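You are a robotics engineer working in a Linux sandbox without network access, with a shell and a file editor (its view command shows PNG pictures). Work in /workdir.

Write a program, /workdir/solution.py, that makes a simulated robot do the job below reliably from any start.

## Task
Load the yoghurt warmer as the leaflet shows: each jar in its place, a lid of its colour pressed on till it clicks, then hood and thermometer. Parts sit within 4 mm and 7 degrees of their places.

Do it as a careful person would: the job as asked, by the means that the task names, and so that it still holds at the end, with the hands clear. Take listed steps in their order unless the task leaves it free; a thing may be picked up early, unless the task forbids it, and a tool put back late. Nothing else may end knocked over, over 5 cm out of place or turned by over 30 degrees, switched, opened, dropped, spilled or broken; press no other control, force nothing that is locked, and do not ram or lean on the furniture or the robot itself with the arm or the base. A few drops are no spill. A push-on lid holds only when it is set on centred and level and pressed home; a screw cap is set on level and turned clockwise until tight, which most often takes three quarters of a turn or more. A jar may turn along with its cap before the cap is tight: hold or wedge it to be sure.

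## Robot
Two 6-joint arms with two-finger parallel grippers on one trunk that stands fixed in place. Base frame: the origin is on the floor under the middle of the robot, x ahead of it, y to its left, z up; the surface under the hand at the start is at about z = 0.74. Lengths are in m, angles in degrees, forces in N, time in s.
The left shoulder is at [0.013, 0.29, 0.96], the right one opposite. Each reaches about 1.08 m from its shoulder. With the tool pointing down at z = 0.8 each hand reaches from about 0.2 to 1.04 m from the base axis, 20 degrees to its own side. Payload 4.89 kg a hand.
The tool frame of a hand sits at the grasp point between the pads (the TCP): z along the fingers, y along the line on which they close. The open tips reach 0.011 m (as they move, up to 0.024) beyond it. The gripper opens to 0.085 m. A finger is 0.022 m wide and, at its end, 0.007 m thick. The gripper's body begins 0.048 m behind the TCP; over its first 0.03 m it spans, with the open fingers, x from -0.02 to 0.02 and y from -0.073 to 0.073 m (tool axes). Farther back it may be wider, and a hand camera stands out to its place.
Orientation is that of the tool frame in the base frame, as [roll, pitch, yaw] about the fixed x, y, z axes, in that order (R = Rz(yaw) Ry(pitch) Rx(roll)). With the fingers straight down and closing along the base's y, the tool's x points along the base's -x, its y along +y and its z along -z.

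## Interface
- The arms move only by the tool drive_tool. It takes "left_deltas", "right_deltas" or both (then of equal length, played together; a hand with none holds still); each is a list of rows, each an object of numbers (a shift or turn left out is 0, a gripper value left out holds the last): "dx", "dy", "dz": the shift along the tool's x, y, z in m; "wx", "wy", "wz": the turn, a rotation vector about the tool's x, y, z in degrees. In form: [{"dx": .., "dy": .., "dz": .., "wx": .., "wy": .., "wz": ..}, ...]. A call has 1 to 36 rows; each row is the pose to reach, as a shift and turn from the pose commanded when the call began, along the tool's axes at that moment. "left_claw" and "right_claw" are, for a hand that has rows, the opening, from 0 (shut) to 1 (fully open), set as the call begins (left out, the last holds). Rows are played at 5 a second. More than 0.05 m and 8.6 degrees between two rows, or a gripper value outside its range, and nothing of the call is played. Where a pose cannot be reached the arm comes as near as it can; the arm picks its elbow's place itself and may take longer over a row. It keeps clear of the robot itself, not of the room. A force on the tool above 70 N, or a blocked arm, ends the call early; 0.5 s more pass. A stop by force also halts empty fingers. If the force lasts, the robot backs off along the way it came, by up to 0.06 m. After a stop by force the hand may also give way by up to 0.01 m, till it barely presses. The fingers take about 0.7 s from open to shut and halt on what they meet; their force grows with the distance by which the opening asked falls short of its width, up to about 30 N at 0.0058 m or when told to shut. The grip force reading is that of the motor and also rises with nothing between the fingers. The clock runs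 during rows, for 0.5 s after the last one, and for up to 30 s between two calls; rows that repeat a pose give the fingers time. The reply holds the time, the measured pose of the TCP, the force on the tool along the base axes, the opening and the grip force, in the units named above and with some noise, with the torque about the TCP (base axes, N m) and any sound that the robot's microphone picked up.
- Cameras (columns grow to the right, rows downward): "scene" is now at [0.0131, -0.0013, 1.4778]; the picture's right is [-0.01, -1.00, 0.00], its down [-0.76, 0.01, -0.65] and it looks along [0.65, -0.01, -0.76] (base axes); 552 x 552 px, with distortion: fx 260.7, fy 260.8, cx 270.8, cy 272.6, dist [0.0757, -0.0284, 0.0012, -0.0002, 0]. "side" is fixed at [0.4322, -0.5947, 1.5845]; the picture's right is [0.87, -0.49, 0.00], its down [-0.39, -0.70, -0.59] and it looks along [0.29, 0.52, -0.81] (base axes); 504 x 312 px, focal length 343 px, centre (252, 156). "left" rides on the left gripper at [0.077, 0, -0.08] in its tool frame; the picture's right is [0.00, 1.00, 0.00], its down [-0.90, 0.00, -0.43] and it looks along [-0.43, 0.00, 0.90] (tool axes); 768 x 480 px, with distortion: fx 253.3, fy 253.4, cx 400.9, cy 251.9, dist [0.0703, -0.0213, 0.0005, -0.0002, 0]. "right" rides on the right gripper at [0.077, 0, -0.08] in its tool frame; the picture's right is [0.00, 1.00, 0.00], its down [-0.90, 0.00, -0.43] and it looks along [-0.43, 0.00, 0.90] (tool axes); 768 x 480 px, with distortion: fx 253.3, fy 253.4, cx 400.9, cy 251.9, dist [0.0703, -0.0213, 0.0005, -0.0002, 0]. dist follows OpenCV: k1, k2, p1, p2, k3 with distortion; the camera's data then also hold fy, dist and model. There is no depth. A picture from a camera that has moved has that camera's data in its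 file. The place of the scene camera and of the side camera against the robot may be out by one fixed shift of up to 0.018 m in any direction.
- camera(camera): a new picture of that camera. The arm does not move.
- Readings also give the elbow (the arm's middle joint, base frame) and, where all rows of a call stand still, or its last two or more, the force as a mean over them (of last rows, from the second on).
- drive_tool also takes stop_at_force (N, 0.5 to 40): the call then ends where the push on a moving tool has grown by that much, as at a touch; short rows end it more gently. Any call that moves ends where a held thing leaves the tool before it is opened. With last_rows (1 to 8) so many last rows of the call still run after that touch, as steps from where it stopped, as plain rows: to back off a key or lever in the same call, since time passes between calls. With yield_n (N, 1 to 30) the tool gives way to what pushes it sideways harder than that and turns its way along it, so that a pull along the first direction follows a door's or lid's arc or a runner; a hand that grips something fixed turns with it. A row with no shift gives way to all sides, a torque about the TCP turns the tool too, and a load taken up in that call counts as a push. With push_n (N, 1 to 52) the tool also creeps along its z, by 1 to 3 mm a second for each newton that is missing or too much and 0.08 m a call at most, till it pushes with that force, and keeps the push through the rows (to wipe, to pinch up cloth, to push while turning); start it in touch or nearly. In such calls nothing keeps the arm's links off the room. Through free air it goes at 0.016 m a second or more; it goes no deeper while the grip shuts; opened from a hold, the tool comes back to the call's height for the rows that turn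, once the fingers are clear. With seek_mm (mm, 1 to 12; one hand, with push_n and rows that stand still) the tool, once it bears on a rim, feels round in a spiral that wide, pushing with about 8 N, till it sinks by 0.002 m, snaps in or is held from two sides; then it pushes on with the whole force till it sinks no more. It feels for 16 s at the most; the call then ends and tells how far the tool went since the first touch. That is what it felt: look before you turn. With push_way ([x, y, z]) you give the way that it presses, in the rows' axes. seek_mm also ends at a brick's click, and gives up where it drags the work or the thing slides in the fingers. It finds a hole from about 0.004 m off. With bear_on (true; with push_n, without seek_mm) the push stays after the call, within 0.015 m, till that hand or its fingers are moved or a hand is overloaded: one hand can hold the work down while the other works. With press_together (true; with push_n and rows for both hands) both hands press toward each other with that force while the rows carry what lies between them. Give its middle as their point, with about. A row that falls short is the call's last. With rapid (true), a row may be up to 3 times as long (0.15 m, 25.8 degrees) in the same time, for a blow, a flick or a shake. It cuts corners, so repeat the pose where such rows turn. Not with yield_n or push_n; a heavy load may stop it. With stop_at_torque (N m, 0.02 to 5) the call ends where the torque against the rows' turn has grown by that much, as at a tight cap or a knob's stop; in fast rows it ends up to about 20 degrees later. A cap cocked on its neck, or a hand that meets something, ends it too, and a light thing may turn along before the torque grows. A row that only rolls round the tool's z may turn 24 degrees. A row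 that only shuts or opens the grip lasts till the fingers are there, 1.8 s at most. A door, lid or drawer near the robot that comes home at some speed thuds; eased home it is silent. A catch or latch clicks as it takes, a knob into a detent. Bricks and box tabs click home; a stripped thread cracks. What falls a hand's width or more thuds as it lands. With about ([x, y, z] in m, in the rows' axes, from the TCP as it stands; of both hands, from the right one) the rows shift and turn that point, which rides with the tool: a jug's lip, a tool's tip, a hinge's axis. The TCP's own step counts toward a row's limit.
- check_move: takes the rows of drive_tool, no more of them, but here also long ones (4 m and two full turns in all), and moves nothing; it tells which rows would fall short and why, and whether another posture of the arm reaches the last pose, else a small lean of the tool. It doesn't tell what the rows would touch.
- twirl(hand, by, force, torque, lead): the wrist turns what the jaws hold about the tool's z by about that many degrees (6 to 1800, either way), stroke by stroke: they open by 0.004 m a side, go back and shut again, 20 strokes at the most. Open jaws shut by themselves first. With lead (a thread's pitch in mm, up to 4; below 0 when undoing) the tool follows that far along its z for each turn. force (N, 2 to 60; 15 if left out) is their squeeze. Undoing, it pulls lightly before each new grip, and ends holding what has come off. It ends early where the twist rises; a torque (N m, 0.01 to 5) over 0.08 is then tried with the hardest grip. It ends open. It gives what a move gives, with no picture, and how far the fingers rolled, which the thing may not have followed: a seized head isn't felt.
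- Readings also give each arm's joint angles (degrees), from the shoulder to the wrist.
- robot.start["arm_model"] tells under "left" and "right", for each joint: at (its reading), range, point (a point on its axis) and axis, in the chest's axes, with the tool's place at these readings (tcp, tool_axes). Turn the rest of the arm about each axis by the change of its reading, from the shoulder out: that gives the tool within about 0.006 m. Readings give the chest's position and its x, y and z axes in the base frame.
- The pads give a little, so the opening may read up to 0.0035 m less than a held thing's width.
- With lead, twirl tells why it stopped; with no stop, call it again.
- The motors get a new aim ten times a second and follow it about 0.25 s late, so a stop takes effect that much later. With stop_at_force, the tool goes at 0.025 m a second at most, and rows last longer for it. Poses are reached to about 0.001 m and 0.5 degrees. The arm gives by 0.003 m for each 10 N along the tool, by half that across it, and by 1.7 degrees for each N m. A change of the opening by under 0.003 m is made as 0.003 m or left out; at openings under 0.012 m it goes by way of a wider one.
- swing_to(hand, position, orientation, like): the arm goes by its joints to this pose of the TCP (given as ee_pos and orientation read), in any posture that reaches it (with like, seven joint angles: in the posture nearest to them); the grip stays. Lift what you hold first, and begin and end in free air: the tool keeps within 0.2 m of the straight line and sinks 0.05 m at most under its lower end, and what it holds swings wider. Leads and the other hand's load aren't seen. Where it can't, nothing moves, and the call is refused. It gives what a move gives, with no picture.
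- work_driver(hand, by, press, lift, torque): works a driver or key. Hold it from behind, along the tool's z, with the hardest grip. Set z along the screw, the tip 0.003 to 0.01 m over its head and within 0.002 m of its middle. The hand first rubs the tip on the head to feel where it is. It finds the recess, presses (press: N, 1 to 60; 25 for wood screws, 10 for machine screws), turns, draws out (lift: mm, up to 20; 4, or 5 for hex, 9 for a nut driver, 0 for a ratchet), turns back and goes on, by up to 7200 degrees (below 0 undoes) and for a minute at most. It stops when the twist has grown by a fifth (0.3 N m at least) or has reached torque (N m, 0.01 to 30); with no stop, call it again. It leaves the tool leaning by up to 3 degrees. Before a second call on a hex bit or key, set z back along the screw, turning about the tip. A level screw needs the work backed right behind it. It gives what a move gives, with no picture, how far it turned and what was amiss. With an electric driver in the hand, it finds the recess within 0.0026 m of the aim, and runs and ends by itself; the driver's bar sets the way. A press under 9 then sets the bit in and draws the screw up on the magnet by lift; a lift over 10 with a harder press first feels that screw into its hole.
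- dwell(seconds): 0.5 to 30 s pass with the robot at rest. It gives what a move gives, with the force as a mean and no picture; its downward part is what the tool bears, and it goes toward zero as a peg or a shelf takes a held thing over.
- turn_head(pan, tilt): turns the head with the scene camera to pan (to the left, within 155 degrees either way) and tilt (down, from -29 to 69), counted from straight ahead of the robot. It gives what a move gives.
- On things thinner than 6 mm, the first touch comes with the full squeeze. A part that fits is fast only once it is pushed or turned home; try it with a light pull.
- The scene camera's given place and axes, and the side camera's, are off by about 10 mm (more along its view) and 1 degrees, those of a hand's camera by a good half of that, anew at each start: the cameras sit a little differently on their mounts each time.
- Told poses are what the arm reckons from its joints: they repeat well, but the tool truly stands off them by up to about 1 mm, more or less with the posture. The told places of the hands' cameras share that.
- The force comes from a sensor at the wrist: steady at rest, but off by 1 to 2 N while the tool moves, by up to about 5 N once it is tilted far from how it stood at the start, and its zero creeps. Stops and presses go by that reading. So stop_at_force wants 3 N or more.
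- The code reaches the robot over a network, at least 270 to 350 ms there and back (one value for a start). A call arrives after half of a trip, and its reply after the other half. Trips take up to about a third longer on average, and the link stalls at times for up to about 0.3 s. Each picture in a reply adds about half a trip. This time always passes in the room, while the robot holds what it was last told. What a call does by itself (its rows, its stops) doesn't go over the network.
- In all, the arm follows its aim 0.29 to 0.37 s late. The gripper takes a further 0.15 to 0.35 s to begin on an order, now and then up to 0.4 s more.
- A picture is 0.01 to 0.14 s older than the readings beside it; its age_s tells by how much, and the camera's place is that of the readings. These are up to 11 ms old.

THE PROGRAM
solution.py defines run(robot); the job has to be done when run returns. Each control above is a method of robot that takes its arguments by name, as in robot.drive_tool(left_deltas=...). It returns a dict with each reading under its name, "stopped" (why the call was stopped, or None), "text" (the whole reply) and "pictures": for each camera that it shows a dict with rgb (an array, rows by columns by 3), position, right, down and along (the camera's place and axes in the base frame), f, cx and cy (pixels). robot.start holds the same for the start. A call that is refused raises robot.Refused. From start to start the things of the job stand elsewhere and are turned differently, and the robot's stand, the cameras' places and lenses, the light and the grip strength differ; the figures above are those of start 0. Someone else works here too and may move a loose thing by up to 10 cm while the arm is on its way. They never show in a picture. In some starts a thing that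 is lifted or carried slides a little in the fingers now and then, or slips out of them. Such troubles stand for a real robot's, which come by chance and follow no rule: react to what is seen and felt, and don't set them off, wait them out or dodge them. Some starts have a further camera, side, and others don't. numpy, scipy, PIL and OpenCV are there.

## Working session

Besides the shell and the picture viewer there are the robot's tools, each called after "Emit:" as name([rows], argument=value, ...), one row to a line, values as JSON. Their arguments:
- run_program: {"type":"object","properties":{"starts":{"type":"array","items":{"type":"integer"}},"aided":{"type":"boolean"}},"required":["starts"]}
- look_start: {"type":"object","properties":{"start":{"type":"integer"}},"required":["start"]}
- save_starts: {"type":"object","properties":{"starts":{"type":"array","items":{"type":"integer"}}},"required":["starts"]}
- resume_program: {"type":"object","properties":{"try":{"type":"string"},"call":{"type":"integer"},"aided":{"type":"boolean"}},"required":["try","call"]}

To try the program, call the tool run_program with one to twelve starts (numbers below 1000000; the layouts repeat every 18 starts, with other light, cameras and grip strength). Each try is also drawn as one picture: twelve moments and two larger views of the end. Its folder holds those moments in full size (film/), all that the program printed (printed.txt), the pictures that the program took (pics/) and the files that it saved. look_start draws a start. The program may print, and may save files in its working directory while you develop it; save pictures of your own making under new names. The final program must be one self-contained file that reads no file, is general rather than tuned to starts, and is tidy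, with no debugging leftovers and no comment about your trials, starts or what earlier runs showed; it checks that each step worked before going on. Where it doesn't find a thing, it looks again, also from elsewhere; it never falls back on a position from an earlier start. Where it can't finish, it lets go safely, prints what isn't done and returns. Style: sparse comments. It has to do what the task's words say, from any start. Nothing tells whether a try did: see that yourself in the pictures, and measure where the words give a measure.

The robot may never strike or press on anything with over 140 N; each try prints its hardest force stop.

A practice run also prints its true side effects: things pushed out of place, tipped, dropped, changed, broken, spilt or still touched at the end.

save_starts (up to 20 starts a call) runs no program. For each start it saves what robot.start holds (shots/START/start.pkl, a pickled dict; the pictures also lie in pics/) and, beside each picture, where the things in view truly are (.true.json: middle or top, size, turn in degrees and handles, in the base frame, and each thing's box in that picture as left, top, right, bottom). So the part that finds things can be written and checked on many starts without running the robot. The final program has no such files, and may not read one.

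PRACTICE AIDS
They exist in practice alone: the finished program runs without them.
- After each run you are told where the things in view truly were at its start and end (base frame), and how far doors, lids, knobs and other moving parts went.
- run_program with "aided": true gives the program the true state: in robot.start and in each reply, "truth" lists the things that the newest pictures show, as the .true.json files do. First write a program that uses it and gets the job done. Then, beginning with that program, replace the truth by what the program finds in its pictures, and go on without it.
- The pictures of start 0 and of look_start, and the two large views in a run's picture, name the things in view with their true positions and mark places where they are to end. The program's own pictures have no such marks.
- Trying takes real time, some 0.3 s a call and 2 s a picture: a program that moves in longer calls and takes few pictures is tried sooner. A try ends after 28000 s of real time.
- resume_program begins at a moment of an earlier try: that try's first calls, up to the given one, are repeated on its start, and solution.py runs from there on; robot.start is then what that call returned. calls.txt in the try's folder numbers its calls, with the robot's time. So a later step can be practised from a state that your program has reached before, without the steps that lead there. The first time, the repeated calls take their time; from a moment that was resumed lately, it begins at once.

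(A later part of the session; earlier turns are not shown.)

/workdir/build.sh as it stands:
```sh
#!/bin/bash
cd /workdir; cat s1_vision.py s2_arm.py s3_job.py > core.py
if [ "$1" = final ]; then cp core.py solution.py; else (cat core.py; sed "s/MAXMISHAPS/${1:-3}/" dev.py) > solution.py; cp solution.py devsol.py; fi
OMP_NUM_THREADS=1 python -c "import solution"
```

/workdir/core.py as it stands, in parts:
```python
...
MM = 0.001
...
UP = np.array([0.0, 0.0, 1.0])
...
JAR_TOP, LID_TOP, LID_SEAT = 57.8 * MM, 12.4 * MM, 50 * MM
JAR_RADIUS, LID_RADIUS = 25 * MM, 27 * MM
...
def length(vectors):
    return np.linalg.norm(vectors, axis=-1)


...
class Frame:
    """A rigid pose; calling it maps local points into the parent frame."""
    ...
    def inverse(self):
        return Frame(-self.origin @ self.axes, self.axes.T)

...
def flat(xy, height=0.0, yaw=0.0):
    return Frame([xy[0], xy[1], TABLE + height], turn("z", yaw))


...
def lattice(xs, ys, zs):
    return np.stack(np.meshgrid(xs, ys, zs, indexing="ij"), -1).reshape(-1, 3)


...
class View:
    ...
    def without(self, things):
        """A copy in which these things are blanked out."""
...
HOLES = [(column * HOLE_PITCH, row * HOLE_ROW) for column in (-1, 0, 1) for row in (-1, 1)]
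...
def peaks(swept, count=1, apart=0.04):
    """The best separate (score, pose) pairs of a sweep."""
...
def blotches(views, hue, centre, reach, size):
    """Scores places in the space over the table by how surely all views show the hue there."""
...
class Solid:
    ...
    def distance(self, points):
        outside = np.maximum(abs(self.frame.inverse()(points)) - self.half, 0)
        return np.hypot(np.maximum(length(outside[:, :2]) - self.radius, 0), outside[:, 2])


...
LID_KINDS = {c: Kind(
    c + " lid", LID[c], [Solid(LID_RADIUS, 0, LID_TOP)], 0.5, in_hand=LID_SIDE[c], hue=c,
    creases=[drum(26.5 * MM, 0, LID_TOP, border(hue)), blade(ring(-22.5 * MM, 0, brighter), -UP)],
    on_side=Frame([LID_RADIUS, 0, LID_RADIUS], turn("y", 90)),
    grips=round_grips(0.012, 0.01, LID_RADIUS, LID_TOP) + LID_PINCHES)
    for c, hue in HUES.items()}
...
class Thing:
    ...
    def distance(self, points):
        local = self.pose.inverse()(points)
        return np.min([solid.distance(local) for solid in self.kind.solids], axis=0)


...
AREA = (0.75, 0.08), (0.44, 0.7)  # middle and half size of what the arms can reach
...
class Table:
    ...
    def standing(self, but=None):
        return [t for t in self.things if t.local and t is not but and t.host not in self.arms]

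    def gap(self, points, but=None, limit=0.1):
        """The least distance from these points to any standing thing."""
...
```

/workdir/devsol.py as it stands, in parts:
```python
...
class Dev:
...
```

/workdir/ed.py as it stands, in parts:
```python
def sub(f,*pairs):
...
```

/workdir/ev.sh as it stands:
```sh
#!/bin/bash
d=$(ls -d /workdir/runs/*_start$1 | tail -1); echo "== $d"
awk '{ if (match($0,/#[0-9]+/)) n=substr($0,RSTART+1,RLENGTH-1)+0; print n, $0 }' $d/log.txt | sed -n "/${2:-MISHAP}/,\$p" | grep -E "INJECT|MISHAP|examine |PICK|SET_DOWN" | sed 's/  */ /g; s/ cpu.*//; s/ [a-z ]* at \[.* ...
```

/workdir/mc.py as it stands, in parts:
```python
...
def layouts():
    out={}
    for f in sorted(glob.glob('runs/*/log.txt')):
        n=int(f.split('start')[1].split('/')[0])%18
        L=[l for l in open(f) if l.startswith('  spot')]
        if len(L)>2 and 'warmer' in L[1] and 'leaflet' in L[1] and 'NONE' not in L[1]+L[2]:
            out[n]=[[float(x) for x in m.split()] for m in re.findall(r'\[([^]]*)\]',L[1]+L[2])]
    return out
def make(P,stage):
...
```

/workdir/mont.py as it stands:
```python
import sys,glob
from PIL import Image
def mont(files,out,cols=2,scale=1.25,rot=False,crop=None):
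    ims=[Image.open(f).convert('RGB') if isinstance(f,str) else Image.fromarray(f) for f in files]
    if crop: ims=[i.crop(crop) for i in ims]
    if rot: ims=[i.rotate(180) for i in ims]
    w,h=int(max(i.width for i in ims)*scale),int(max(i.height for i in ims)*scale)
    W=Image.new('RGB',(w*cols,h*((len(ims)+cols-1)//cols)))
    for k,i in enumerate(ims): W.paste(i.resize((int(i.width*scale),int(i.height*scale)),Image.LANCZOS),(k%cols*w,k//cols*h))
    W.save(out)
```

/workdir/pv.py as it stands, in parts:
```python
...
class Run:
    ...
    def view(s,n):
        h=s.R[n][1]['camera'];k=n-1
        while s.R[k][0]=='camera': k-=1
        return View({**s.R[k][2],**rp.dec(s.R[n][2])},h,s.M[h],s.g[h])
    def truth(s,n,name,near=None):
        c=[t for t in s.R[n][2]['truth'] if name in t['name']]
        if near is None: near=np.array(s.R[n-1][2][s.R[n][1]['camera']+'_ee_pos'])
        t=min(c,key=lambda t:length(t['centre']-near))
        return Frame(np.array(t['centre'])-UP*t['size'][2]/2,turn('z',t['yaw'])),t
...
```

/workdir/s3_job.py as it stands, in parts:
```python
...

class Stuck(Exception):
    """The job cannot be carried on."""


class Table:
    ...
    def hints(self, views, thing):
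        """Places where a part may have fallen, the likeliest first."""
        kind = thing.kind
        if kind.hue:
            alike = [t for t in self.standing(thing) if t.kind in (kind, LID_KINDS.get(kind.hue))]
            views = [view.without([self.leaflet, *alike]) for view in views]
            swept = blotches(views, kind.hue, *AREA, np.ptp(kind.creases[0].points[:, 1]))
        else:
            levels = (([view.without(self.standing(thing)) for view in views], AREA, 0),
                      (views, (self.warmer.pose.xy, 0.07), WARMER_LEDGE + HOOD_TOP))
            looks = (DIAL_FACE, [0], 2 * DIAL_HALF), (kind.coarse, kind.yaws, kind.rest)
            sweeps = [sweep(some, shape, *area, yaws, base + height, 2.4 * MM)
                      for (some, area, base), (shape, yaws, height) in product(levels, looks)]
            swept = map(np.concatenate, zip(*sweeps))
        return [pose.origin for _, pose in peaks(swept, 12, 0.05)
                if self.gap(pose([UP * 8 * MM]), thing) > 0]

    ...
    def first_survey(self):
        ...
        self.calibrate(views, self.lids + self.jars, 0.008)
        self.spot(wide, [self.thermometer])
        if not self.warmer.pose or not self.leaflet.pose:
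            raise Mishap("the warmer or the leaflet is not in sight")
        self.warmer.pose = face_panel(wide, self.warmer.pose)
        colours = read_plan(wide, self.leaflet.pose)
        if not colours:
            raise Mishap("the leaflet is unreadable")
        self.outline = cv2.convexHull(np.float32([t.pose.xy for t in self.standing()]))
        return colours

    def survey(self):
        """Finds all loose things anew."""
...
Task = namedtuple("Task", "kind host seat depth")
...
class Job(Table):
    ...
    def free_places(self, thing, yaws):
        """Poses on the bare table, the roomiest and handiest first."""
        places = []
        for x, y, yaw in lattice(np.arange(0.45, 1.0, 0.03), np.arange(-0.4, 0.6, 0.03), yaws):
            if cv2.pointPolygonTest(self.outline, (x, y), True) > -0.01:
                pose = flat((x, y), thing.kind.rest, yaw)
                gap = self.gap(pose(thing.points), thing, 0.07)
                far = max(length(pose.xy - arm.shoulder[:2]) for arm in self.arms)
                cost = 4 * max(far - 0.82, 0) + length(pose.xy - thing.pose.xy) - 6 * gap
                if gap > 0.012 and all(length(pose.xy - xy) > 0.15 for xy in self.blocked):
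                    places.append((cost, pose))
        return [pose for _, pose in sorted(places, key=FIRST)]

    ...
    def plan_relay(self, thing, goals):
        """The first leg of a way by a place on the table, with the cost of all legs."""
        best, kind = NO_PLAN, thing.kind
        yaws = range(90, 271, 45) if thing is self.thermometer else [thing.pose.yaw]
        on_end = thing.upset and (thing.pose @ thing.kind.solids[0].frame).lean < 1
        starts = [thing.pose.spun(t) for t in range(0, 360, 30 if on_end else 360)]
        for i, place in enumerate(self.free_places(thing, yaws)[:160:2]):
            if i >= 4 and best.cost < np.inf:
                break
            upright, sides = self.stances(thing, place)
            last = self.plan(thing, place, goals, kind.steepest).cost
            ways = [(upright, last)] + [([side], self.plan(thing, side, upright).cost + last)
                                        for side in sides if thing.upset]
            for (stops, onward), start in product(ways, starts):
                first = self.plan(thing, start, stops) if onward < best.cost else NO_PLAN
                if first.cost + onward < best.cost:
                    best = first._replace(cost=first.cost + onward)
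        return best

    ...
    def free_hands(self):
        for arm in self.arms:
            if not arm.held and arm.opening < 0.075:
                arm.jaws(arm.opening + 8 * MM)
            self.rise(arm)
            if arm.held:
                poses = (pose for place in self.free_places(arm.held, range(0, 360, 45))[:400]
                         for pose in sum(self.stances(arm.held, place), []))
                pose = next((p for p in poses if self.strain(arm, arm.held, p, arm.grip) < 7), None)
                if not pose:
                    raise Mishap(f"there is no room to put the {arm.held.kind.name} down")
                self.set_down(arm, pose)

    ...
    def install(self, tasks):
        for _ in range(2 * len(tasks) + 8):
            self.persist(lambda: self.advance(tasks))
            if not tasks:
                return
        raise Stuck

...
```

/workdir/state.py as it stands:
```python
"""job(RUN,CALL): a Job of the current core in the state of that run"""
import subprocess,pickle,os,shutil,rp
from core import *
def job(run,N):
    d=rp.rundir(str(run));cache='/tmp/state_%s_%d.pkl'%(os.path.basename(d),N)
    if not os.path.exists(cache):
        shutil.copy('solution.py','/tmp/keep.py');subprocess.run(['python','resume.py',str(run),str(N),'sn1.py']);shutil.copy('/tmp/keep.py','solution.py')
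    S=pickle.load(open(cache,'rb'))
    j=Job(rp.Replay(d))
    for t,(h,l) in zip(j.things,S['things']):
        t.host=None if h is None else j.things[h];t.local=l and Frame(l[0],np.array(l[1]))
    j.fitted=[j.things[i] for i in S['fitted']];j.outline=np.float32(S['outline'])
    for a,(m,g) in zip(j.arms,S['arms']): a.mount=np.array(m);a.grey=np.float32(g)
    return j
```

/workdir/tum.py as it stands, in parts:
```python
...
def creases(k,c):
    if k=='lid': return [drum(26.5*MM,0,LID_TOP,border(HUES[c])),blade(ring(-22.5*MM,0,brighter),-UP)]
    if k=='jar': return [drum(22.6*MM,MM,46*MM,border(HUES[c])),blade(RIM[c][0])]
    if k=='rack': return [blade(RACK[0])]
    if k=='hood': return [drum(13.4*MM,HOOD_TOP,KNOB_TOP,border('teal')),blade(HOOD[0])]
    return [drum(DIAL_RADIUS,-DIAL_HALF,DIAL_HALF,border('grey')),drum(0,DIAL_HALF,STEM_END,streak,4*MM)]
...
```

```bash
cd /workdir && cat > t43.py <<'E'
from mc import *
L=layouts()
def places(j,thing,yaws,mode):
    out=0
    hull=cv2.convexHull(np.float32(np.concatenate([t.pose(t.points)[:,:2] for t in j.standing()])))
    for x, y, yaw in lattice(np.arange(0.45, 1.0, 0.03), np.arange(-0.4, 0.6, 0.03), yaws):
        pose = flat((x, y), thing.kind.rest, yaw)
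        if mode==0: ok=cv2.pointPolygonTest(j.outline, (x, y), True) > -0.01
        else: ok=cv2.pointPolygonTest(hull,(x,y),True)>abs(thing.points[:,1]).max()-0.02
        if ok and j.gap(pose(thing.points), thing, 0.07)>.012: out+=1
    return out
for n,P in sorted(L.items()):
    j,_=make(P,0)
    print(n,j.rack.pose.xy*1e3,'%.0f'%j.rack.pose.yaw,[[places(j,j.rack,y,m) for y in ([90],[0],range(0,180,30))] for m in (0,1)], 'minx %.3f'%min(t.pose(t.points)[:,0].min() for t in j.things),flush=True)
E
OMP_NUM_THREADS=1 timeout 570 python t43.py
```

```text
0 [838. 418.] 0 [[11, 4, 27], [14, 10, 47]] minx 0.521
1 [709. 461.] 89 [[1, 0, 2], [6, 0, 19]] minx 0.402
2 [754. 399.] 89 [[1, 0, 1], [4, 0, 7]] minx 0.471
3 [826. 586.] 84 [[4, 2, 7], [9, 10, 41]] minx 0.514
4 [812. 521.] 75 [[6, 4, 12], [13, 14, 57]] minx 0.525
5 [807. 416.] 75 [[5, 0, 5], [10, 0, 12]] minx 0.504
6 [1040.  401.] 177 [[7, 5, 27], [11, 8, 42]] minx 0.642
7 [694. 351.] 89 [[1, 0, 1], [6, 0, 7]] minx 0.422
8 [769. 456.] 165 [[10, 9, 50], [22, 22, 117]] minx 0.407
9 [702. 389.] 87 [[4, 1, 5], [15, 7, 45]] minx 0.436
10 [870. 488.] 99 [[7, 4, 11], [15, 10, 50]] minx 0.579
11 [850. 387.] 87 [[1, 0, 1], [3, 0, 3]] minx 0.556
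12 [862. 507.] 92 [[2, 0, 2], [4, 1, 9]] minx 0.588
13 [771. 483.] 99 [[7, 1, 13], [13, 9, 52]] minx 0.472
14 [812. 476.] 78 [[3, 0, 4], [13, 9, 44]] minx 0.519
15 [906. 428.] 27 [[5, 4, 21], [17, 17, 89]] minx 0.573
16 [925. 545.] 162 [[4, 5, 25], [11, 13, 61]] minx 0.519
17 [980. 497.] 53 [[10, 13, 66], [21, 21, 121]] minx 0.569
```

```bash
cd /workdir && cat pv.py | head -60; ./ev.sh 035_start16 2>/dev/null | tail -40 | cut -c1-220
```

```text
"""offline access to recorded views with the current core"""
from core import *
import rp,re,sys
from mont import mont
from functools import lru_cache
cv2.setNumThreads(1)
np.set_printoptions(precision=1,suppress=True,linewidth=170)
class Run:
    def __init__(s,d):
        s.d=rp.rundir(str(d));s.R=rp.records(s.d);s.log=open(s.d+'/log.txt').read()
        s.pics=[n for n in range(1,len(s.R)) if s.R[n][0]=='camera']
        m=re.search(r'^STATE=(.*)$',open(s.d+'/solution.py').read(),re.M)
        if m:
            A=eval(m.group(1))['arms'];s.M={h:np.array(a[0]) for h,a in zip(('right','left'),A)};s.g={h:np.float32(a[1]) for h,a in zip(('right','left'),A)};return
        c=[np.array(x.split(),float)*MM for x in re.findall(r'cal \[(.*?)\]',s.log)];s.M={'right':c[-2],'left':c[-1]}
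        s.pics=[n for n in range(1,len(s.R)) if s.R[n][0]=='camera'];s.g={h:None for h in s.M}
        for h in s.M: s.g[h]=np.median([table_grey(rp.dec(s.R[n][2])['pictures'][h]) for n in [n for n in s.pics if s.R[n][1]['camera']==h][:6]],0)
    def view(s,n):
        h=s.R[n][1]['camera'];k=n-1
        while s.R[k][0]=='camera': k-=1
        return View({**s.R[k][2],**rp.dec(s.R[n][2])},h,s.M[h],s.g[h])
    def truth(s,n,name,near=None):
        c=[t for t in s.R[n][2]['truth'] if name in t['name']]
        if near is None: near=np.array(s.R[n-1][2][s.R[n][1]['camera']+'_ee_pos'])
        t=min(c,key=lambda t:length(t['centre']-near))
        return Frame(np.array(t['centre'])-UP*t['size'][2]/2,turn('z',t['yaw'])),t
    def after(s,pat): return [int(x) for x in re.findall(pat+r'[\s\S]*?#(\d+) pic',s.log)]
def crop(v,pt,r,items=(),S=3):
    u=np.int32(v.project(np.array(pt)));u=np.clip(u,r,[768-r,480-r])
    return rp.overlay(v,[(sh,P,(255,0,0)) for sh,P in items],S,False)[(u[1]-r)*S:(u[1]+r)*S,(u[0]-r)*S:(u[0]+r)*S]
== 
```

```bash
cd /workdir && ./ev.sh 16 2>/dev/null | tail -40 | cut -c1-200; cat sn1.py; ls /tmp/state_* 
```

```text
359 PICK left green lid grip(w54 lean0)
379 PICK left purple lid grip(w54 lean0)
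387 INJECT purple lid
389 MISHAP the purple lid slipped
434 examine 0.65 [705.9 -16.6 740. ] y0.0
445 examine 0.64 [581.7 66.1 740. ] y0.0
445 PICK left purple lid grip(w54 lean0)
464 PICK left purple lid grip(w54 lean0)
484 PICK right white lid grip(w54 lean0)
495 INJECT white lid
497 MISHAP the white lid slipped
543 examine 0.00 None
553 examine 0.00 None
563 examine 0.00 None
573 examine 0.00 None
584 examine 0.00 None
584 PICK left green lid grip(w54 lean12)
592 INJECT green lid
594 MISHAP the green lid slipped
639 examine 0.00 None
649 examine 0.00 None
659 examine 0.00 None
669 examine 0.00 None
679 examine 0.00 None
690 examine 0.62 [786. 155.1 799.3] y135.0 tilt90
697 SET_DOWN left [747. -40. 767.] y0.0 tilt90
704 PICK left green lid grip(w54 lean90)
716 examine 0.86 [784. -49.2 752.4] y180.0 tilt180
716 MISHAP the green lid is not where it was
758 examine 0.00 None
768 examine 0.00 None
778 examine 0.00 None
789 examine 0.00 None
800 examine 0.00 None
810 examine 0.85 [784. -49.2 752.4] y180.0 tilt180
810 PICK right green lid grip(w54 lean42)
820 examine 0.84 [784.1 -49. 752.4] y-0.0 tilt180
825 SET_DOWN right [633. -40. 767.] y180.0 tilt90
834 PICK left green lid grip(w54 lean0)
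842 MISHAP something is in the way of the green lid
def snippet(job):
    Dev.limit=20
    task=Task(HOOD_KIND,job.warmer,Frame(UP*WARMER_LEDGE),WARMER_TOP-WARMER_LEDGE)
    _,arm,thing,grip,goal=job.plan(job.hood,job.hood.pose,job.goals(task),35)
    seat=job.warmer.pose.inverse()@goal
    job.pick(arm,thing,grip)
    for e in ((0,0,0),(0,2.5,0),(-2.5,0,0),(2.3,-2.3,0),(0,0,1.5),(0,-3.5,0),(-1.5,1.5,-1.2)):
        job.sight(arm,job.warmer,seat)
        goal=job.warmer.pose@seat@Frame([e[0]*MM,e[1]*MM,0],turn('z',e[2]))
        tool=goal@thing.local.inverse()
        job.travel(arm,job.hover(arm,tool))
        log('TRY',e,(tool.origin-[0,0,TABLE])*1e3)
        log('RESULT',job.settle(arm,goal,task.depth),(arm.pose.origin-tool.origin)*1e3)
        arm.view();log('TRUTH',[(t['name'][-6:],t['centre'],t['yaw'],t['tilt']) for t in Dev.truth if 'warmer' in t['name']])
        job.rise(arm)
    job.insert(arm,task,seat);job.confirm(arm,thing,seat);job.fitted.append(thing)
    job.install([Task(THERMOMETER_KIND, job.hood, Frame(UP * (KNOB_TOP + DIAL_HALF), STEM_DOWN),STEM_END - DIAL_HALF)])
    job.withdraw()
/tmp/state_009_start2_282.pkl
/tmp/state_013_start17_105.pkl
/tmp/state_013_start17_159.pkl
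/tmp/state_013_start17_165.pkl
/tmp/state_013_start17_275.pkl
/tmp/state_016_start36_60.pkl
/tmp/state_016_start37_60.pkl
/tmp/state_016_start37_80.pkl
/tmp/state_016_start38_46.pkl
/tmp/state_016_start40_88.pkl
/tmp/state_016_start41_285.pkl
/tmp/state_021_start2_259.pkl
/tmp/state_021_start3_204.pkl
/tmp/state_022_start4_417.pkl
/tmp/state_022_start5_226.pkl
/tmp/state_022_start6_357.pkl
/tmp/state_027_start2_164.pkl
/tmp/state_032_start42_194.pkl
/tmp/state_035_start12_100.pkl
```

```bash
cd /workdir && cat resume.py; grep -n "MISHAP the white lid slipped" -A48 runs/035_start16/log.txt | cut -c1-160 | grep -v "drive" | head -40
```

```text
"""resume.py RUN CALL snippet.py : solution.py = dev build + the state at the first advance() after CALL + snippet(job)"""
import rp,sys,pickle,os,numpy as np
d=rp.rundir(sys.argv[1]);N=int(sys.argv[2]);cache='/tmp/state_%s_%d.pkl'%(os.path.basename(d),N)
if not os.path.exists(cache):
    m=rp.module(d)
    def trap(name):
        f=getattr(m.Job,name)
        def g(s,*a):
            if m.Dev.n>=N:
                S=dict(things=[(s.things.index(t.host) if t.host in s.things else None,t.local and (t.local.origin.tolist(),t.local.axes.tolist())) for t in s.things],
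                  fitted=[s.things.index(t) for t in getattr(s,"fitted",[t for t in s.things if t.host])],arms=[(a.mount.tolist(),a.grey.tolist()) for a in s.arms],outline=s.outline.tolist(),n=m.Dev.n)
                pickle.dump(S,open(cache,'wb'));raise SystemExit
            return f(s,*a)
        setattr(m.Job,name,g)
    trap('advance');trap('free_hands')
    try: m.run(rp.Replay(d),False)
    except SystemExit: pass
S=pickle.load(open(cache,'rb'));print('state after call',S['n'])
open('solution.py','w').write(open('devsol.py').read()+'\nSTATE=%r\n'%S+open(sys.argv[3]).read()+'''
def _run(robot):
    job=Job(robot)
    for t,(h,l) in zip(job.things,STATE['things']):
        t.host=None if h is None else job.things[h];t.local=l and Frame(l[0],np.array(l[1]))
    job.fitted=[job.things[i] for i in STATE['fitted']];job.outline=np.float32(STATE['outline'])
    for a,(m,g) in zip(job.arms,STATE['arms']): a.mount=np.array(m);a.grey=np.float32(g)
    snippet(job)
''')
852:MISHAP the white lid slipped out of the fingers
853-FREE_HANDS cpu149
854-  #498 t1165 r [742.2 109.  114.4] F [ 0.1 -0.1  0. ] w49.6 {'_claw': 0.58}  
855-  #499~ t1166 r [742.2 109.  114.4] F [ 0.  -0.2 -0.1] w49.6   
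856-  #500 t1168 l [421.2 620.8 329.9] F [ 0.4 -1.   0.7] w21.2 {'_claw': 0.25}  
857-  #501~ t1169 l [421.1 620.8 329.9] F [ 0.3 -1.   0.7] w21.2   
858-SURVEY cpu149
859-  #502~ t1173 r [ 459.8 -289.7  319.9] F [-0.2  0.3 -0.4] w49.6   
860-  #503 t1175 r [ 459.8 -289.7  319.9] F [-0.4  0.1 -0.1] w85.3 {'_claw': 1.0}  
861-  #504 pic right
862-  #505~ t1178 r [ 659.8 -310.5  319.9] F [-0.1  0.   0.3] w85.3   
863-  #506 pic right
864-  #507~ t1181 r [ 839.9 -290.2  320.2] F [-0.7 -0.4 -0.9] w85.3   
865-  #508 pic right
866-  #509~ t1184 r [800.6 -60.  319.4] F [ 0.  -0.4 -0.6] w85.3   
867-  #510 pic right
868-  #511~ t1186 r [640.  -19.9 320.1] F [ 0.   0.  -0.6] w85.3   
869-  #512 pic right
870-  #513~ t1189 r [460.1 -20.  320.2] F [-0.3  0.1 -0.6] w85.3   
871-  #514 pic right
872-  #515~ t1194 r [ 419.9 -619.9  329.7] F [-0.3  0.1 -0.1] w85.3   
873-  #516~ t1195 l [460.2 540.2 320.2] F [-0.8 -0.3  0.9] w21.2   
874-  #517 t1198 l [460.  540.3 320.2] F [-0.6 -0.6  1. ] w85.3 {'_claw': 1.0}  
875-  #518 pic left
876-  #519~ t1200 l [660.1 540.5 319.9] F [-0.2 -0.2  1.1] w85.3   
877-  #520 pic left
878-  #521~ t1204 l [840.1 489.9 319.6] F [-0.7 -0.6  0.9] w85.3   
879-  #522 pic left
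880-  #523~ t1206 l [820.3 240.1 320.6] F [-0.3 -0.7  0.4] w85.3   
881-  #524 pic left
882-  #525~ t1210 l [659.9 210.2 320.7] F [-0.2 -0.9  1.1] w85.3   
883-  #526 pic left
884-  #527~ t1212 l [460.2 210.7 320.2] F [-0.2 -0.7  0.5] w85.3   
885-  #528 pic left
886-    ~peaks [0.73, 0.4, 0.39, 0.34, 0.34, 0.33]
887-    fit s0.71 v0.42 [-0.9  0.1  0. ] [ 0.   0.  -0.1]
888-    fit s0.06 v0.09 [-1.2  2.7  0. ] [ 0.   0.  -0.2]
889-  refit False rack [ 0.5 -0.7 10. ] y0.1 err [ 1.1  0.1 -0. ] yaw 0.6 tilt 0
890-  find_warmer True err [ 0.4 -0.4  0.4] yaw 0.4 tilt 0
891-    ~peaks [0.68]
```

```bash
cd /workdir && cat > t44.py <<'E'
from pv import *
import state
j=state.job('035_start16',580);r=Run('035_start16');p=np.array([.765,.134,.798])
t=[t for t in j.lids if not t.local][0];kind=t.kind
for a,b in ((503,529),(595,627),(717,748)):
  ns=[n for n in r.pics if a<n<b][:12];views=[r.view(n) for n in ns];print(ns)
  def show(name,vs,hue,mask):
    s,P,Y=blotches(vs,hue,*AREA,np.ptp(kind.creases[0].points[:,1]))
    if mask:
        k=np.flatnonzero(s>.002)
        for o in j.standing(t):
            s[k[o.distance(P[k]+UP*8*MM)==0]]=0
    H=[(sc,q.origin) for sc,q in peaks((s,P,Y),12,0.05) if j.gap(q([UP*8*MM]),t)>0]
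    print(name,'at truth %.3f'%s[length(P-p)<.03].max(),[('%.2f'%sc,int(length(q-p)*1e3)) for sc,q in H],flush=True)
  alike=[o for o in j.standing(t) if o.kind is kind]
  show('now',[v.without([j.leaflet,*alike]) for v in views],'white',0)
  show('mask',[v.without([j.leaflet,*alike]) for v in views],'white',1)
  vs=[v.without([j.leaflet,*alike]) for v in views]
  s,P,Y=blotches(vs,'white',*AREA,.053);print([(q.origin*1e3).round().tolist() for _,q in peaks((s,P,Y),12,0.05)])
print([(o.kind.name,(o.pose.origin*1e3).round().tolist()) for o in j.standing()])
E
OMP_NUM_THREADS=1 timeout 570 python t44.py 2>&1 | tail -20 | cut -c1-900
```

```text
Setback: the green jar slipped out of the fingers.
Setback: the white jar slipped out of the fingers.
Setback: the purple lid slipped out of the fingers.
Setback: the white lid slipped out of the fingers.
state after call 584
[504, 506, 508, 510, 512, 514, 518, 520, 522, 524, 526, 528]
now at truth 0.691 [('0.31', 424), ('0.24', 395), ('0.23', 250), ('0.23', 268), ('0.23', 79), ('0.21', 296), ('0.21', 300), ('0.20', 417), ('0.20', 239), ('0.18', 168)]
mask at truth 0.598 [('0.68', 36), ('0.31', 424), ('0.24', 395), ('0.23', 250), ('0.23', 80), ('0.23', 268), ('0.23', 79), ('0.21', 296), ('0.21', 300), ('0.20', 417), ('0.20', 239), ('0.18', 168)]
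[[745.0, 110.0, 798.0], [570.0, -240.0, 748.0], [700.0, 85.0, 778.0], [555.0, -200.0, 778.0], [560.0, -5.0, 758.0], [545.0, -20.0, 808.0], [695.0, 170.0, 788.0], [550.0, -70.0, 798.0], [545.0, -65.0, 848.0], [580.0, -240.0, 798.0], [550.0, 30.0, 808.0], [690.0, 285.0, 788.0]]
[600, 602, 604, 606, 608, 610, 614, 616, 618, 620, 622, 624]
now at truth 0.701 [('0.52', 429), ('0.44', 442), ('0.38', 477), ('0.37', 624), ('0.37', 408), ('0.33', 438), ('0.32', 401), ('0.31', 397), ('0.31', 625), ('0.31', 374), ('0.31', 454)]
mask at truth 0.602 [('0.68', 36), ('0.52', 429), ('0.44', 442), ('0.38', 477), ('0.37', 624), ('0.37', 408), ('0.33', 438), ('0.32', 401), ('0.31', 397), ('0.31', 625), ('0.31', 374), ('0.31', 454)]
[[745.0, 110.0, 798.0], [570.0, -245.0, 748.0], [555.0, -255.0, 798.0], [550.0, -290.0, 758.0], [575.0, -460.0, 758.0], [545.0, -210.0, 778.0], [570.0, -255.0, 848.0], [560.0, -210.0, 828.0], [595.0, -225.0, 788.0], [555.0, -455.0, 808.0], [540.0, -165.0, 818.0], [520.0, -245.0, 748.0]]
[720, 722, 724, 726, 728, 730, 733, 735, 737, 739, 741, 743]
now at truth 0.671 [('0.31', 389), ('0.27', 369), ('0.27', 411), ('0.25', 79), ('0.25', 418), ('0.24', 72), ('0.23', 418), ('0.21', 100), ('0.20', 30), ('0.20', 437), ('0.20', 594)]
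mask at truth 0.571 [('0.63', 36), ('0.31', 389), ('0.27', 369), ('0.27', 411), ('0.25', 82), ('0.25', 418), ('0.24', 72), ('0.23', 418), ('0.21', 100), ('0.20', 437), ('0.20', 594), ('0.19', 587)]
[[745.0, 110.0, 798.0], [625.0, -225.0, 858.0], [620.0, -205.0, 778.0], [625.0, -250.0, 748.0], [700.0, 90.0, 788.0], [610.0, -255.0, 798.0], [695.0, 150.0, 788.0], [575.0, -235.0, 748.0], [695.0, 205.0, 788.0], [755.0, 155.0, 818.0], [605.0, -270.0, 848.0], [610.0, -440.0, 808.0]]
[('leaflet', [928.0, 200.0, 740.0]), ('warmer', [777.0, 182.0, 740.0]), ('block', [575.0, 171.0, 740.0]), ('rack', [778.0, 182.0, 750.0]), ('hood', [613.0, 454.0, 740.0]), ('green lid', [815.0, 183.0, 800.0]), ('purple lid', [811.0, 255.0, 800.0]), ('white lid', [817.0, 112.0, 800.0]), ('green lid', [868.0, -18.0, 740.0]), ('purple lid', [738.0, 252.0, 800.0]), ('white jar', [817.0, 112.0, 750.0]), ('green jar', [741.0, 180.0, 750.0]), ('purple jar', [738.0, 252.0, 750.0]), ('white jar', [742.0, 108.0, 750.0]), ('green jar', [815.0, 183.0, 750.0]), ('purple jar', [811.0, 255.0, 750.0]), ('thermometer', [569.0, 253.0, 758.0])]
```

```bash
cd /workdir && cat > t44.py <<'E'
from pv import *
import state
j=state.job('035_start16',580);r=Run('035_start16');p=np.array([.765,.134,.798])
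t=[t for t in j.lids if not t.local][0];kind=t.kind
for a,b in ((503,529),(595,627),(717,748)):
  ns=[n for n in r.pics if a<n<b][:12];views=[r.view(n) for n in ns];print(ns,r.truth(ns[4],'lid',p)[1]['centre'])
  alike=[o for o in j.standing(t) if o.kind is kind]
  vs=[v.without([j.leaflet,*alike]) for v in views]
  s,P,Y=blotches(vs,'white',*AREA,.053)
  print('at truth',s[length(P-p)<.008].max())
  for ap in (.025,.03,.035):
    H=[(sc,q.origin) for sc,q in peaks((s,P,Y),12,ap) if j.gap(q([UP*8*MM]),t)>0]
    print(ap,[('%.2f'%sc,((q-p)*1e3).round().astype(int).tolist()) for sc,q in H[:6]],flush=True)
E
OMP_NUM_THREADS=1 timeout 570 python t44.py 2>&1 | tail -20 | cut -c1-900
```

```text
[504, 506, 508, 510, 512, 514, 518, 520, 522, 524, 526, 528] [0.78, 0.112, 0.799]
at truth 0.1174819940918821
0.025 [('0.40', [-35, -29, 20]), ('0.31', [-195, -374, -50]), ('0.27', [-205, -359, -30]), ('0.26', [-210, -344, -50]), ('0.24', [-190, -379, -20]), ('0.24', [-210, -334, -20])]
0.03 [('0.31', [-195, -374, -50]), ('0.26', [-205, -354, -30]), ('0.24', [-215, -334, -50]), ('0.24', [-190, -379, -20]), ('0.23', [-205, -139, -40]), ('0.23', [-40, -39, 20])]
0.035 [('0.31', [-195, -374, -50]), ('0.25', [-215, -344, -50]), ('0.25', [-205, -359, -20]), ('0.23', [-205, -139, -40]), ('0.23', [-220, -154, 10]), ('0.23', [-220, -189, 10])]
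[600, 602, 604, 606, 608, 610, 614, 616, 618, 620, 622, 624] [0.764, 0.135, 0.798]
at truth 0.21983146062237896
0.025 [('0.52', [-195, -379, -50]), ('0.49', [-210, -374, -30]), ('0.47', [-200, -354, -50]), ('0.46', [-205, -399, -30]), ('0.45', [-195, -374, -10]), ('0.44', [-210, -394, 0])]
0.03 [('0.52', [-195, -379, -50]), ('0.49', [-205, -374, -20]), ('0.45', [-205, -349, -40]), ('0.45', [-210, -404, -20]), ('0.43', [-225, -374, -50]), ('0.42', [-205, -379, 10])]
0.035 [('0.52', [-195, -379, -50]), ('0.48', [-205, -364, -20]), ('0.46', [-210, -399, -20]), ('0.43', [-205, -344, -50]), ('0.41', [-200, -384, 10]), ('0.41', [-230, -374, -50])]
[720, 722, 724, 726, 728, 730, 733, 735, 737, 739, 741, 743] [0.764, 0.135, 0.798]
at truth 0.22273373027599677
0.025 [('0.37', [0, -4, 20]), ('0.35', [-35, -29, 20]), ('0.31', [-140, -359, 60]), ('0.28', [-140, -374, 40]), ('0.27', [-145, -339, -20]), ('0.27', [-140, -384, -50])]
0.03 [('0.37', [0, -4, 20]), ('0.31', [-140, -359, 60]), ('0.27', [-145, -339, -20]), ('0.27', [-140, -384, -50]), ('0.27', [-135, -384, 40]), ('0.26', [-155, -384, -20])]
0.035 [('0.36', [-5, 1, 20]), ('0.31', [-140, -359, 60]), ('0.27', [-145, -339, -20]), ('0.27', [-140, -384, -50]), ('0.26', [-135, -389, 40]), ('0.26', [-160, -379, -20])]
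```

```bash
cd /workdir && cat > t44.py <<'E'
from pv import *
import state
j=state.job('035_start16',580);r=Run('035_start16');p=np.array([.765,.134,.798])
t=[t for t in j.lids if not t.local][0];kind=t.kind
S=[int(x) for x in re.findall(r'SURVEY[\s\S]*?#(\d+) pic',r.log)];print(S)
for a in [a for a in S if a>500]:
  ns=[n for n in r.pics if a<=n][:12];views=[r.view(n) for n in ns];p=np.array(r.truth(ns[4],'lid',p)[1]['centre']);print(a,p*1e3)
  alike=[o for o in j.standing(t) if o.kind is kind]
  vs=[v.without([j.leaflet,*alike]) for v in views]
  for size in (.053,.025):
    s,P,Y=blotches(vs,'white',j.warmer.pose.xy,(.12,.12),size)
    L=abs(j.warmer.pose.inverse()(P));s=s*(L[:,0]<.105)*(L[:,1]<.07)
    for o in j.jars: s*=length(P[:,:2]-o.pose.xy)>.027
    H=[(sc,q.origin) for sc,q in peaks((s,P,Y),12,.05) if j.gap(q([UP*8*MM]),t)>0]
    print(size,[('%.2f'%sc,((q-p)*1e3).round().astype(int).tolist()) for sc,q in H[:4]],flush=True)
E
OMP_NUM_THREADS=1 timeout 570 python t44.py 2>&1 | tail -40 | cut -c1-300
```

```text
[96, 216, 395, 504, 600, 720, 849, 965, 1048, 1132, 1214, 1296]
504 [780. 112. 799.]
0.053 [('0.24', [-3, 10, 19]), ('0.16', [-63, -15, 19]), ('0.10', [-68, 5, -31]), ('0.06', [-73, 70, -11])]
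0.025 [('0.50', [-3, 15, 19]), ('0.14', [-53, -35, 59]), ('0.10', [-43, 25, 49]), ('0.07', [-63, -15, 9])]
600 [764. 135. 798.]
0.053 [('0.39', [-2, -3, 20]), ('0.15', [3, -13, -30]), ('0.15', [-52, -18, 60]), ('0.14', [-17, -53, 0])]
0.025 [('0.64', [3, -8, 20]), ('0.24', [-37, -58, 40]), ('0.22', [-52, -13, 60]), ('0.21', [3, -13, -30])]
720 [764. 135. 798.]
0.053 [('0.39', [-2, -3, 20]), ('0.16', [-42, -8, 60]), ('0.15', [-47, -38, 10]), ('0.11', [3, -13, -30])]
0.025 [('0.65', [-7, 12, 20]), ('0.23', [-47, -13, 40]), ('0.14', [8, -23, -30]), ('0.13', [3, -43, 60])]
849 [764. 135. 798.]
0.053 [('0.37', [-2, -3, 20]), ('0.15', [-47, -38, 20]), ('0.13', [-2, -8, -30]), ('0.10', [-52, -28, -30])]
0.025 [('0.63', [3, -8, 20]), ('0.17', [-2, -8, -30]), ('0.14', [-37, -58, 60]), ('0.10', [-37, -3, 50])]
965 [765. 134. 798.]
0.053 [('0.37', [-3, -2, 20]), ('0.15', [-53, -17, 60]), ('0.13', [-48, -37, 10]), ('0.12', [2, -12, -30])]
0.025 [('0.63', [2, -7, 20]), ('0.25', [-53, -17, 60]), ('0.15', [7, -17, -30]), ('0.12', [-28, -57, 40])]
1048 [765. 134. 798.]
0.053 [('0.37', [-3, 3, 20]), ('0.16', [-53, -52, -30]), ('0.15', [-43, -7, 60]), ('0.13', [-48, -37, 20])]
0.025 [('0.67', [-8, 8, 20]), ('0.21', [-53, -12, 50]), ('0.18', [-53, -57, -30]), ('0.12', [7, -22, -30])]
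1132 [765. 134. 798.]
0.053 [('0.39', [-3, 3, 20]), ('0.16', [-48, -37, 20]), ('0.14', [2, -37, -10]), ('0.11', [-53, -7, -20])]
0.025 [('0.67', [-8, 8, 20]), ('0.15', [-3, -7, -30]), ('0.14', [-38, -57, 60]), ('0.14', [77, 63, 40])]
1214 [765. 134. 798.]
0.053 [('0.38', [-3, -2, 20]), ('0.12', [-48, -37, 10]), ('0.12', [2, -12, -30]), ('0.08', [-53, -17, 60])]
0.025 [('0.64', [-8, 8, 20]), ('0.16', [7, -17, -30]), ('0.14', [-38, -57, 40]), ('0.11', [-53, -12, 60])]
1296 [765. 134. 798.]
0.053 [('0.38', [-3, -2, 20]), ('0.16', [-43, -7, 60]), ('0.15', [-48, -37, 10]), ('0.09', [-3, -7, -30])]
0.025 [('0.68', [-8, 8, 20]), ('0.24', [-43, -7, 60]), ('0.17', [-53, -52, 40]), ('0.13', [-53, -57, -30])]
```

```bash
cd /workdir && cat ed.py; for f in sn5.py sn6.py sn8.py; do echo "--- $f"; head -20 $f; done; cat dev.py | head -120
```

```text
def sub(f,*pairs):
    s=open(f).read()
    for a,b in zip(pairs[::2],pairs[1::2]):
        if isinstance(a,tuple):
            i=s.index(a[0]);j=s.index(a[1],i) if a[1] else len(s);s=s[:i]+b+s[j:]
        else:
            assert s.count(a)==1,(s.count(a),a);s=s.replace(a,b)
    open(f,'w').write(s)
--- sn5.py
def snippet(job):
    t=[t for t in job.lids+job.jars if t.pose and t.upset][0]
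    job.doubtful.add(t.kind)
    jar=[j for l,j in zip(job.lids,job.jars) if l.kind is t.kind and not any(x.host is j for x in job.lids)][0]
    job.install([Task(t.kind,jar,Frame(UP*LID_SEAT),JAR_TOP-LID_SEAT)])
--- sn6.py
def snippet(job):
    t=[t for t in job.lids if t.pose and t.upset][0]
    arm=job.arms[0];job.park(job.arms[1])
    def truth():
        arm.view();c=min([x for x in Dev.truth if 'lid' in x['name']],key=lambda x:length(np.array(x['centre'])-t.pose.origin));return c
    t.kind.grips=[g for g in t.kind.grips if g.width>.03]
    todo=[(12,24,0),(12,24,180),(18,24,45),(18,24,-135),(8,30,90),(12,30,-90),(15,24,135)]
    while todo:
        flipped=t.pose.axes[2,2]<-.5
        force,way_,yaw=todo.pop(0) if flipped else (0,0,0)
        job.strains.clear();arm.jaws(FULL_OPENING)
        place=flat((.62,-.17),0,yaw)@t.kind.on_side
        plans=[job.plan(t,t.pose.spun(a),[place]) for a in range(0,360,30 if t.pose.lean<1 else 360)]
        plans=[p for p in plans if p.arm is arm]
        if not plans: continue
        plan=min(plans,key=FIRST)
        t.pose=plan.start
        job.grasp(arm,t,plan.start,plan.grip)
        goal=place@Frame([0,0,0],turn('y',0 if flipped else 4))
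        tool=goal@t.local.inverse()
--- sn8.py
def snippet(job):
    Dev.limit=9;t=job.thermometer;G=[g for g in t.kind.grips if g.width<.006]
    for along,lean in ((.025,0),(.05,0),(.05,45),(.025,30)):
        t.kind.grips=[g for g in G if abs(g.anchor[0]-along)<.001 and abs(g.tool.lean-lean)<1]
        job.strains.clear()
        try:
            p=job.plan(t,t.pose,job.free_places(t,[t.pose.yaw+40])[:5])
            if not p.arm: log('NOPLAN');continue
            job.pick(p.arm,t,p.grip);job.set_down(p.arm,p.goal)
        except Mishap: job.free_hands()
    job.examine_thermometer(t.pose,job.arms)


# ---- development wrapper
import pickle, time, traceback, os
cv2.setNumThreads(1)
np.set_printoptions(precision=1, suppress=True, linewidth=200)
class Dev:
    out=None; truth=[]; n=0; pics=0; job=None; mishaps=0; limit=MAXMISHAPS; quiet=False
def log(*a): print(*a,file=Dev.out,flush=True)
class Rec:
    def __init__(s,r): s.r=r; s.start=r.start; s.Refused=r.Refused; s.f=open('rec.pkl','wb'); pickle.dump({k:v for k,v in r.start.items() if k!='pictures'},s.f)
    def __getattr__(s,name):
        def call(**k):
            r=getattr(s.r,name)(**k)
            q=dict(r); q['pictures']={c:{**p,'rgb':cv2.imencode('.png',p['rgb'])[1]} for c,p in (r.get('pictures') or {}).items()}
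            pickle.dump((name,k,q),s.f); s.f.flush(); return r
        return call
class Logged:
    def __init__(s,r): s.r=r; s.start=r.start; s.Refused=r.Refused
    def __getattr__(s,name):
        def call(**k):
            r=getattr(s.r,name)(**k); Dev.n+=1
            if name=='camera':
                Dev.truth=r.get('truth',[]); log(f'  #{Dev.n} pic {k["camera"]}')
            else:
                h='left' if 'left_deltas' in k else 'right'
                o={a[-5:]:np.round(b,2).tolist() for a,b in k.items() if 'deltas' not in a}
                x={a[:50]:str(b)[:150] for a,b in r.items() if a not in s.start and a not in('truth','pictures') and 'mean f' not in a and 'allow' not in a and 'as was asked' not in str(b)}
                log(f'  #{Dev.n}{"" if o or x else "~"} t{r["t"]:.0f} {h[0]}',(np.array(r[h+'_ee_pos'])-[0,0,TABLE])*1e3,'F',np.array(r[h+'_force']),'w%.1f'%(r[h+'_grip_width']*1e3),o or '',x or '','touch' if 'as was asked' in str(r['stopped']) else '')
            return r
        return call
def terr(thing):
    n=thing.kind.name.split()[-1]; n={'jar':'yoghurt jar','warmer':'yoghurt warmer'}.get(n,n)
    c=[t for t in Dev.truth if n in t['name']]
    if not c or not thing.local: return ''
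    m=thing.pose((thing.points.min(0)+thing.points.max(0))/2)
    t=min(c,key=lambda t:length(m-t['centre']))
    return 'err %s yaw %.1f tilt %s'%((m-t['centre'])*1e3,wrap(thing.pose.yaw-t['yaw'],90) if len(thing.kind.yaws)>1 else 0,t['tilt'])
def brief(a):
    if isinstance(a,Thing): return a.kind.name
    if isinstance(a,Task): return a.kind.name+' on '+a.host.kind.name
    if isinstance(a,Arm): return a.side
    if isinstance(a,Grip): return 'grip(w%.0f lean%.0f)'%(a.width*1e3,a.tool.lean)
    if isinstance(a,Frame): return '%s y%.1f'%(a.origin*1e3,a.yaw)+(' tilt%.0f'%np.degrees(np.arccos(max(a.axes[2,2],-1))) if a.axes[2,2]<.999 else '')
    if type(a) is tuple: return '%.2f %s'%(a[0],brief(a[1]))
    if isinstance(a,(list,dict)): return '[%d]'%len(a)
    return str(a)[:60]
def spy(cls,name,after=None):
    f=getattr(cls,name,None)
    if not f: return
    def g(self,*a,**k):
        Dev.job=self
        if not after: log(name.upper(),*map(brief,a),'cpu%.0f'%time.process_time())
        r=f(self,*a,**k)
        if after: log(' ',name,brief(r),after(self,*a))
        return r
    setattr(cls,name,g)
for _n in('pick','insert','set_down','press','confirm','survey','free_hands','advance','plan_relay'): spy(Job,_n)
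spy(Job,'find_warmer',lambda s,*a:terr(s.warmer)); spy(Job,'refit',lambda s,v,t,*a:brief(t)+' '+brief(t.local)+' '+terr(t))
_ml=Job.measure_load
def measure_load(s,arm,view):
    Dev.quiet=True; old=arm.held.local; F=[]; h=Dev.hook; Dev.hook=lambda *a:F.append(a); _ml(s,arm,view); Dev.quiet=False; Dev.hook=h
    if F:
        b=max(F,key=lambda a:a[3].support); h(*b); d=b[3].pose@(view.tool@old).inverse()
        log('  load s%.2f/%.2f'%(F[0][3].support,b[3].support),(b[3].pose.origin-view.tool(old.origin))*1e3,d.rotation,'MOVED' if arm.held.local is not old else '',terr(arm.held))
    else: log('  load',terr(arm.held))
Job.measure_load=measure_load
spy(Job,'rummage'); spy(Job,'examine',lambda s,t,p:'%s at %s'%(t.kind.name,p*1e3)); spy(Job,'examine_thermometer',lambda s,*a:'')
spy(Job,'spot',lambda s,v,ts,*a:'; '.join(t.kind.name+' '+(str(np.int32(np.r_[t.pose.xy*1e3,t.pose.yaw])) if t.pose else 'NONE') for t in ts))
_fit,_cal,_peaks=fit,calibrate,peaks
def fit(views,shape,pose,*a,**k):
    r=_fit(views,shape,pose,*a,**k); d=pose.inverse()@r.pose
    if not Dev.quiet and a[-1:]!=((2,),): log('    fit s%.2f v%.2f'%(r.support,r.seen),d.origin*1e3,d.rotation)
    Dev.last=(views,shape,pose,r); Dev.hook(views,shape,pose,r)
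    return r
Dev.hook=lambda *a:None
def peaks(*a,**k):
    r=_peaks(*a,**k)
    if not Dev.quiet: log('    ~peaks',[round(float(s),2) for s,p in r])
    return r
def calibrate(*a):
    Dev.quiet=True; r=_cal(*a); Dev.quiet=False; log('  cal',r*1e3); return r
def _mi(self,m):
    Exception.__init__(self,m); log('MISHAP',m); Dev.mishaps+=1
    if Dev.mishaps>Dev.limit: raise KeyError('too many mishaps: '+m)
Mishap.__init__=_mi
_run=run
def run(robot,record=True):
    Dev.out=open('log.txt' if record else '/tmp/replay%d.txt'%os.getpid(),'w')
    try: _run(Logged(Rec(robot) if record else robot))
    except Exception: log(traceback.format_exc()); print(traceback.format_exc()[-300:])
```

```bash
cd /workdir && python - <<'E'
from ed import sub
sub('s3_job.py',
'''            swept = blotches(views, kind.hue, *AREA, np.ptp(kind.creases[0].points[:, 1]))
''','''            swept = blotches(views, kind.hue, *AREA, np.ptp(kind.creases[0].points[:, 1]))
            if thing in self.lids:
                # Little shows of a lid that is wedged between the jars.
                swept[0][between_jars(self.warmer.pose.inverse()(swept[1])[:, :2])] *= 3
''',
'''class Stuck(Exception):''','''def between_jars(places):
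    spacing = np.min([length(places - hole) for hole in HOLES], axis=0)
    return (spacing > LID_RADIUS) & (abs(places) < (0.105, 0.07)).all(axis=1)


class Stuck(Exception):''',
'''        self.outline = cv2.convexHull(np.float32([t.pose.xy for t in self.standing()]))
''','''        corners = np.concatenate([t.pose(t.points)[:, :2] for t in self.standing()])
        self.outline = cv2.convexHull(np.float32(corners))
''',
'''        places = []
        for x, y, yaw in lattice(np.arange(0.45, 1.0, 0.03), np.arange(-0.4, 0.6, 0.03), yaws):
            if cv2.pointPolygonTest(self.outline, (x, y), True) > -0.01:
''','''        places, margin = [], 0.055 if thing.kind.wide else 0.02
        for x, y, yaw in lattice(np.arange(0.45, 1.0, 0.03), np.arange(-0.4, 0.6, 0.03), yaws):
            if cv2.pointPolygonTest(self.outline, (x, y), True) > margin:
''',
'''        yaws = range(90, 271, 45) if thing is self.thermometer else [thing.pose.yaw]
''','''        yaws = (range(90, 271, 45) if thing is self.thermometer
                else thing.pose.yaw + np.arange(0, 180, 15 if kind.wide else 180))
''',
'''self.free_places(arm.held, range(0, 360, 45))[:400]''','''self.free_places(arm.held, range(0, 360, 30))[:600]''')
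E
cat > sn9.py <<'E'
def snippet(job):
    Dev.limit=9
    job.wanted=LID_KINDS['white'];job.free_hands();job.survey()
    job.install([Task(l.kind,jar,Frame(UP*LID_SEAT),JAR_TOP-LID_SEAT) for l,jar in zip(job.lids,job.jars) if not any(x.host is jar for x in job.lids)])
E
./build.sh 9 && OMP_NUM_THREADS=1 python resume.py 035_start16 580 sn9.py && sed -n 495,499p runs/035_start16/calls.txt
```

```text
state after call 584
495 1158.9 s camera
496 1161.3 s drive_tool
497 1163.0 s drive_tool
498 1164.8 s drive_tool
499 1166.2 s drive_tool
```

```bash
cd /workdir && python - <<'E'
from ed import sub
sub('s3_job.py',
'''        yaws = (range(90, 271, 45) if thing is self.thermometer
                else thing.pose.yaw + np.arange(0, 180, 15 if kind.wide else 180))
''','''        turns = np.arange(-90, 90, 15) if kind.wide else np.zeros(1)
        yaws = range(90, 271, 45) if thing is self.thermometer else thing.pose.yaw + turns
''')
E
./build.sh 9 && OMP_NUM_THREADS=1 python resume.py 035_start16 580 sn9.py
```

```text
state after call 584
```

Emit:
resume_program(try="035_start16", call=584, aided=true)

```text
start 16: the program ran to its end; ended at 2221 s after 402 calls; force stops 0; side effects: none; picture: runs/036_start16/film.png
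truly, at the start (base frame, m): yoghurt warmer middle [0.777, 0.182, 0.765], turned 92.0 degrees; jar rack middle [0.925, 0.545, 0.769], turned -17.0 degrees; plain yoghurt jar middle [1.031, -0.13, 0.769], turned 14.0 degrees; plain yoghurt jar middle [0.814, -0.102, 0.769], turned 3.0 degrees; pandan yoghurt jar middle [0.74, -0.209, 0.769], turned -76.0 degrees; pandan yoghurt jar middle [0.887, -0.27, 0.769], turned -84.0 degrees; taro yoghurt jar middle [0.637, -0.183, 0.769], turned -90.0 degrees; taro yoghurt jar middle [0.771, -0.012, 0.769], turned -69.0 degrees; warmer hood middle [0.612, 0.456, 0.771], turned -97.0 degrees; dial thermometer middle [0.595, 0.265, 0.758], turned -64.0 degrees; jar lid middle [0.557, -0.14, 0.746], turned -79.0 degrees; jar lid middle [0.797, -0.332, 0.746], turned -27.0 degrees; jar lid middle [0.869, -0.018, 0.746], turned -14.0 degrees; jar lid middle [0.57, -0.269, 0.746], turned -71.0 degrees; jar lid middle [0.69, -0.048, 0.746], turned 174.0 degrees; jar lid middle [0.581, 0.066, 0.746], turned -27.0 degrees
truly, at the end (base frame, m): yoghurt warmer middle [0.778, 0.182, 0.765], turned 92.0 degrees; jar rack middle [0.777, 0.182, 0.779], turned -88.0 degrees; plain yoghurt jar middle [0.745, 0.11, 0.779], turned 32.0 degrees; plain yoghurt jar middle [0.818, 0.112, 0.779], turned -4.0 degrees; pandan yoghurt jar middle [0.815, 0.183, 0.779], turned 38.0 degrees; pandan yoghurt jar middle [0.74, 0.18, 0.779], turned -67.0 degrees; taro yoghurt jar middle [0.812, 0.255, 0.779], turned -92.0 degrees; taro yoghurt jar middle [0.738, 0.252, 0.779], turned -82.0 degrees; warmer hood middle [0.612, 0.456, 0.771], turned -97.0 degrees; dial thermometer middle [0.595, 0.265, 0.758], turned -64.0 degrees; jar lid middle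 [0.818, 0.112, 0.805], turned -61.0 degrees; jar lid middle [0.745, 0.11, 0.805], turned -162.0 degrees; jar lid middle [0.74, 0.18, 0.805], turned 3.0 degrees; jar lid middle [0.815, 0.183, 0.805], turned -52.0 degrees; jar lid middle [0.812, 0.255, 0.805], turned -148.0 degrees; jar lid middle [0.738, 0.252, 0.805], turned 6.0 degrees
Setback: the white lid is not where it was.
Setback: the white lid does not go into its place.
```

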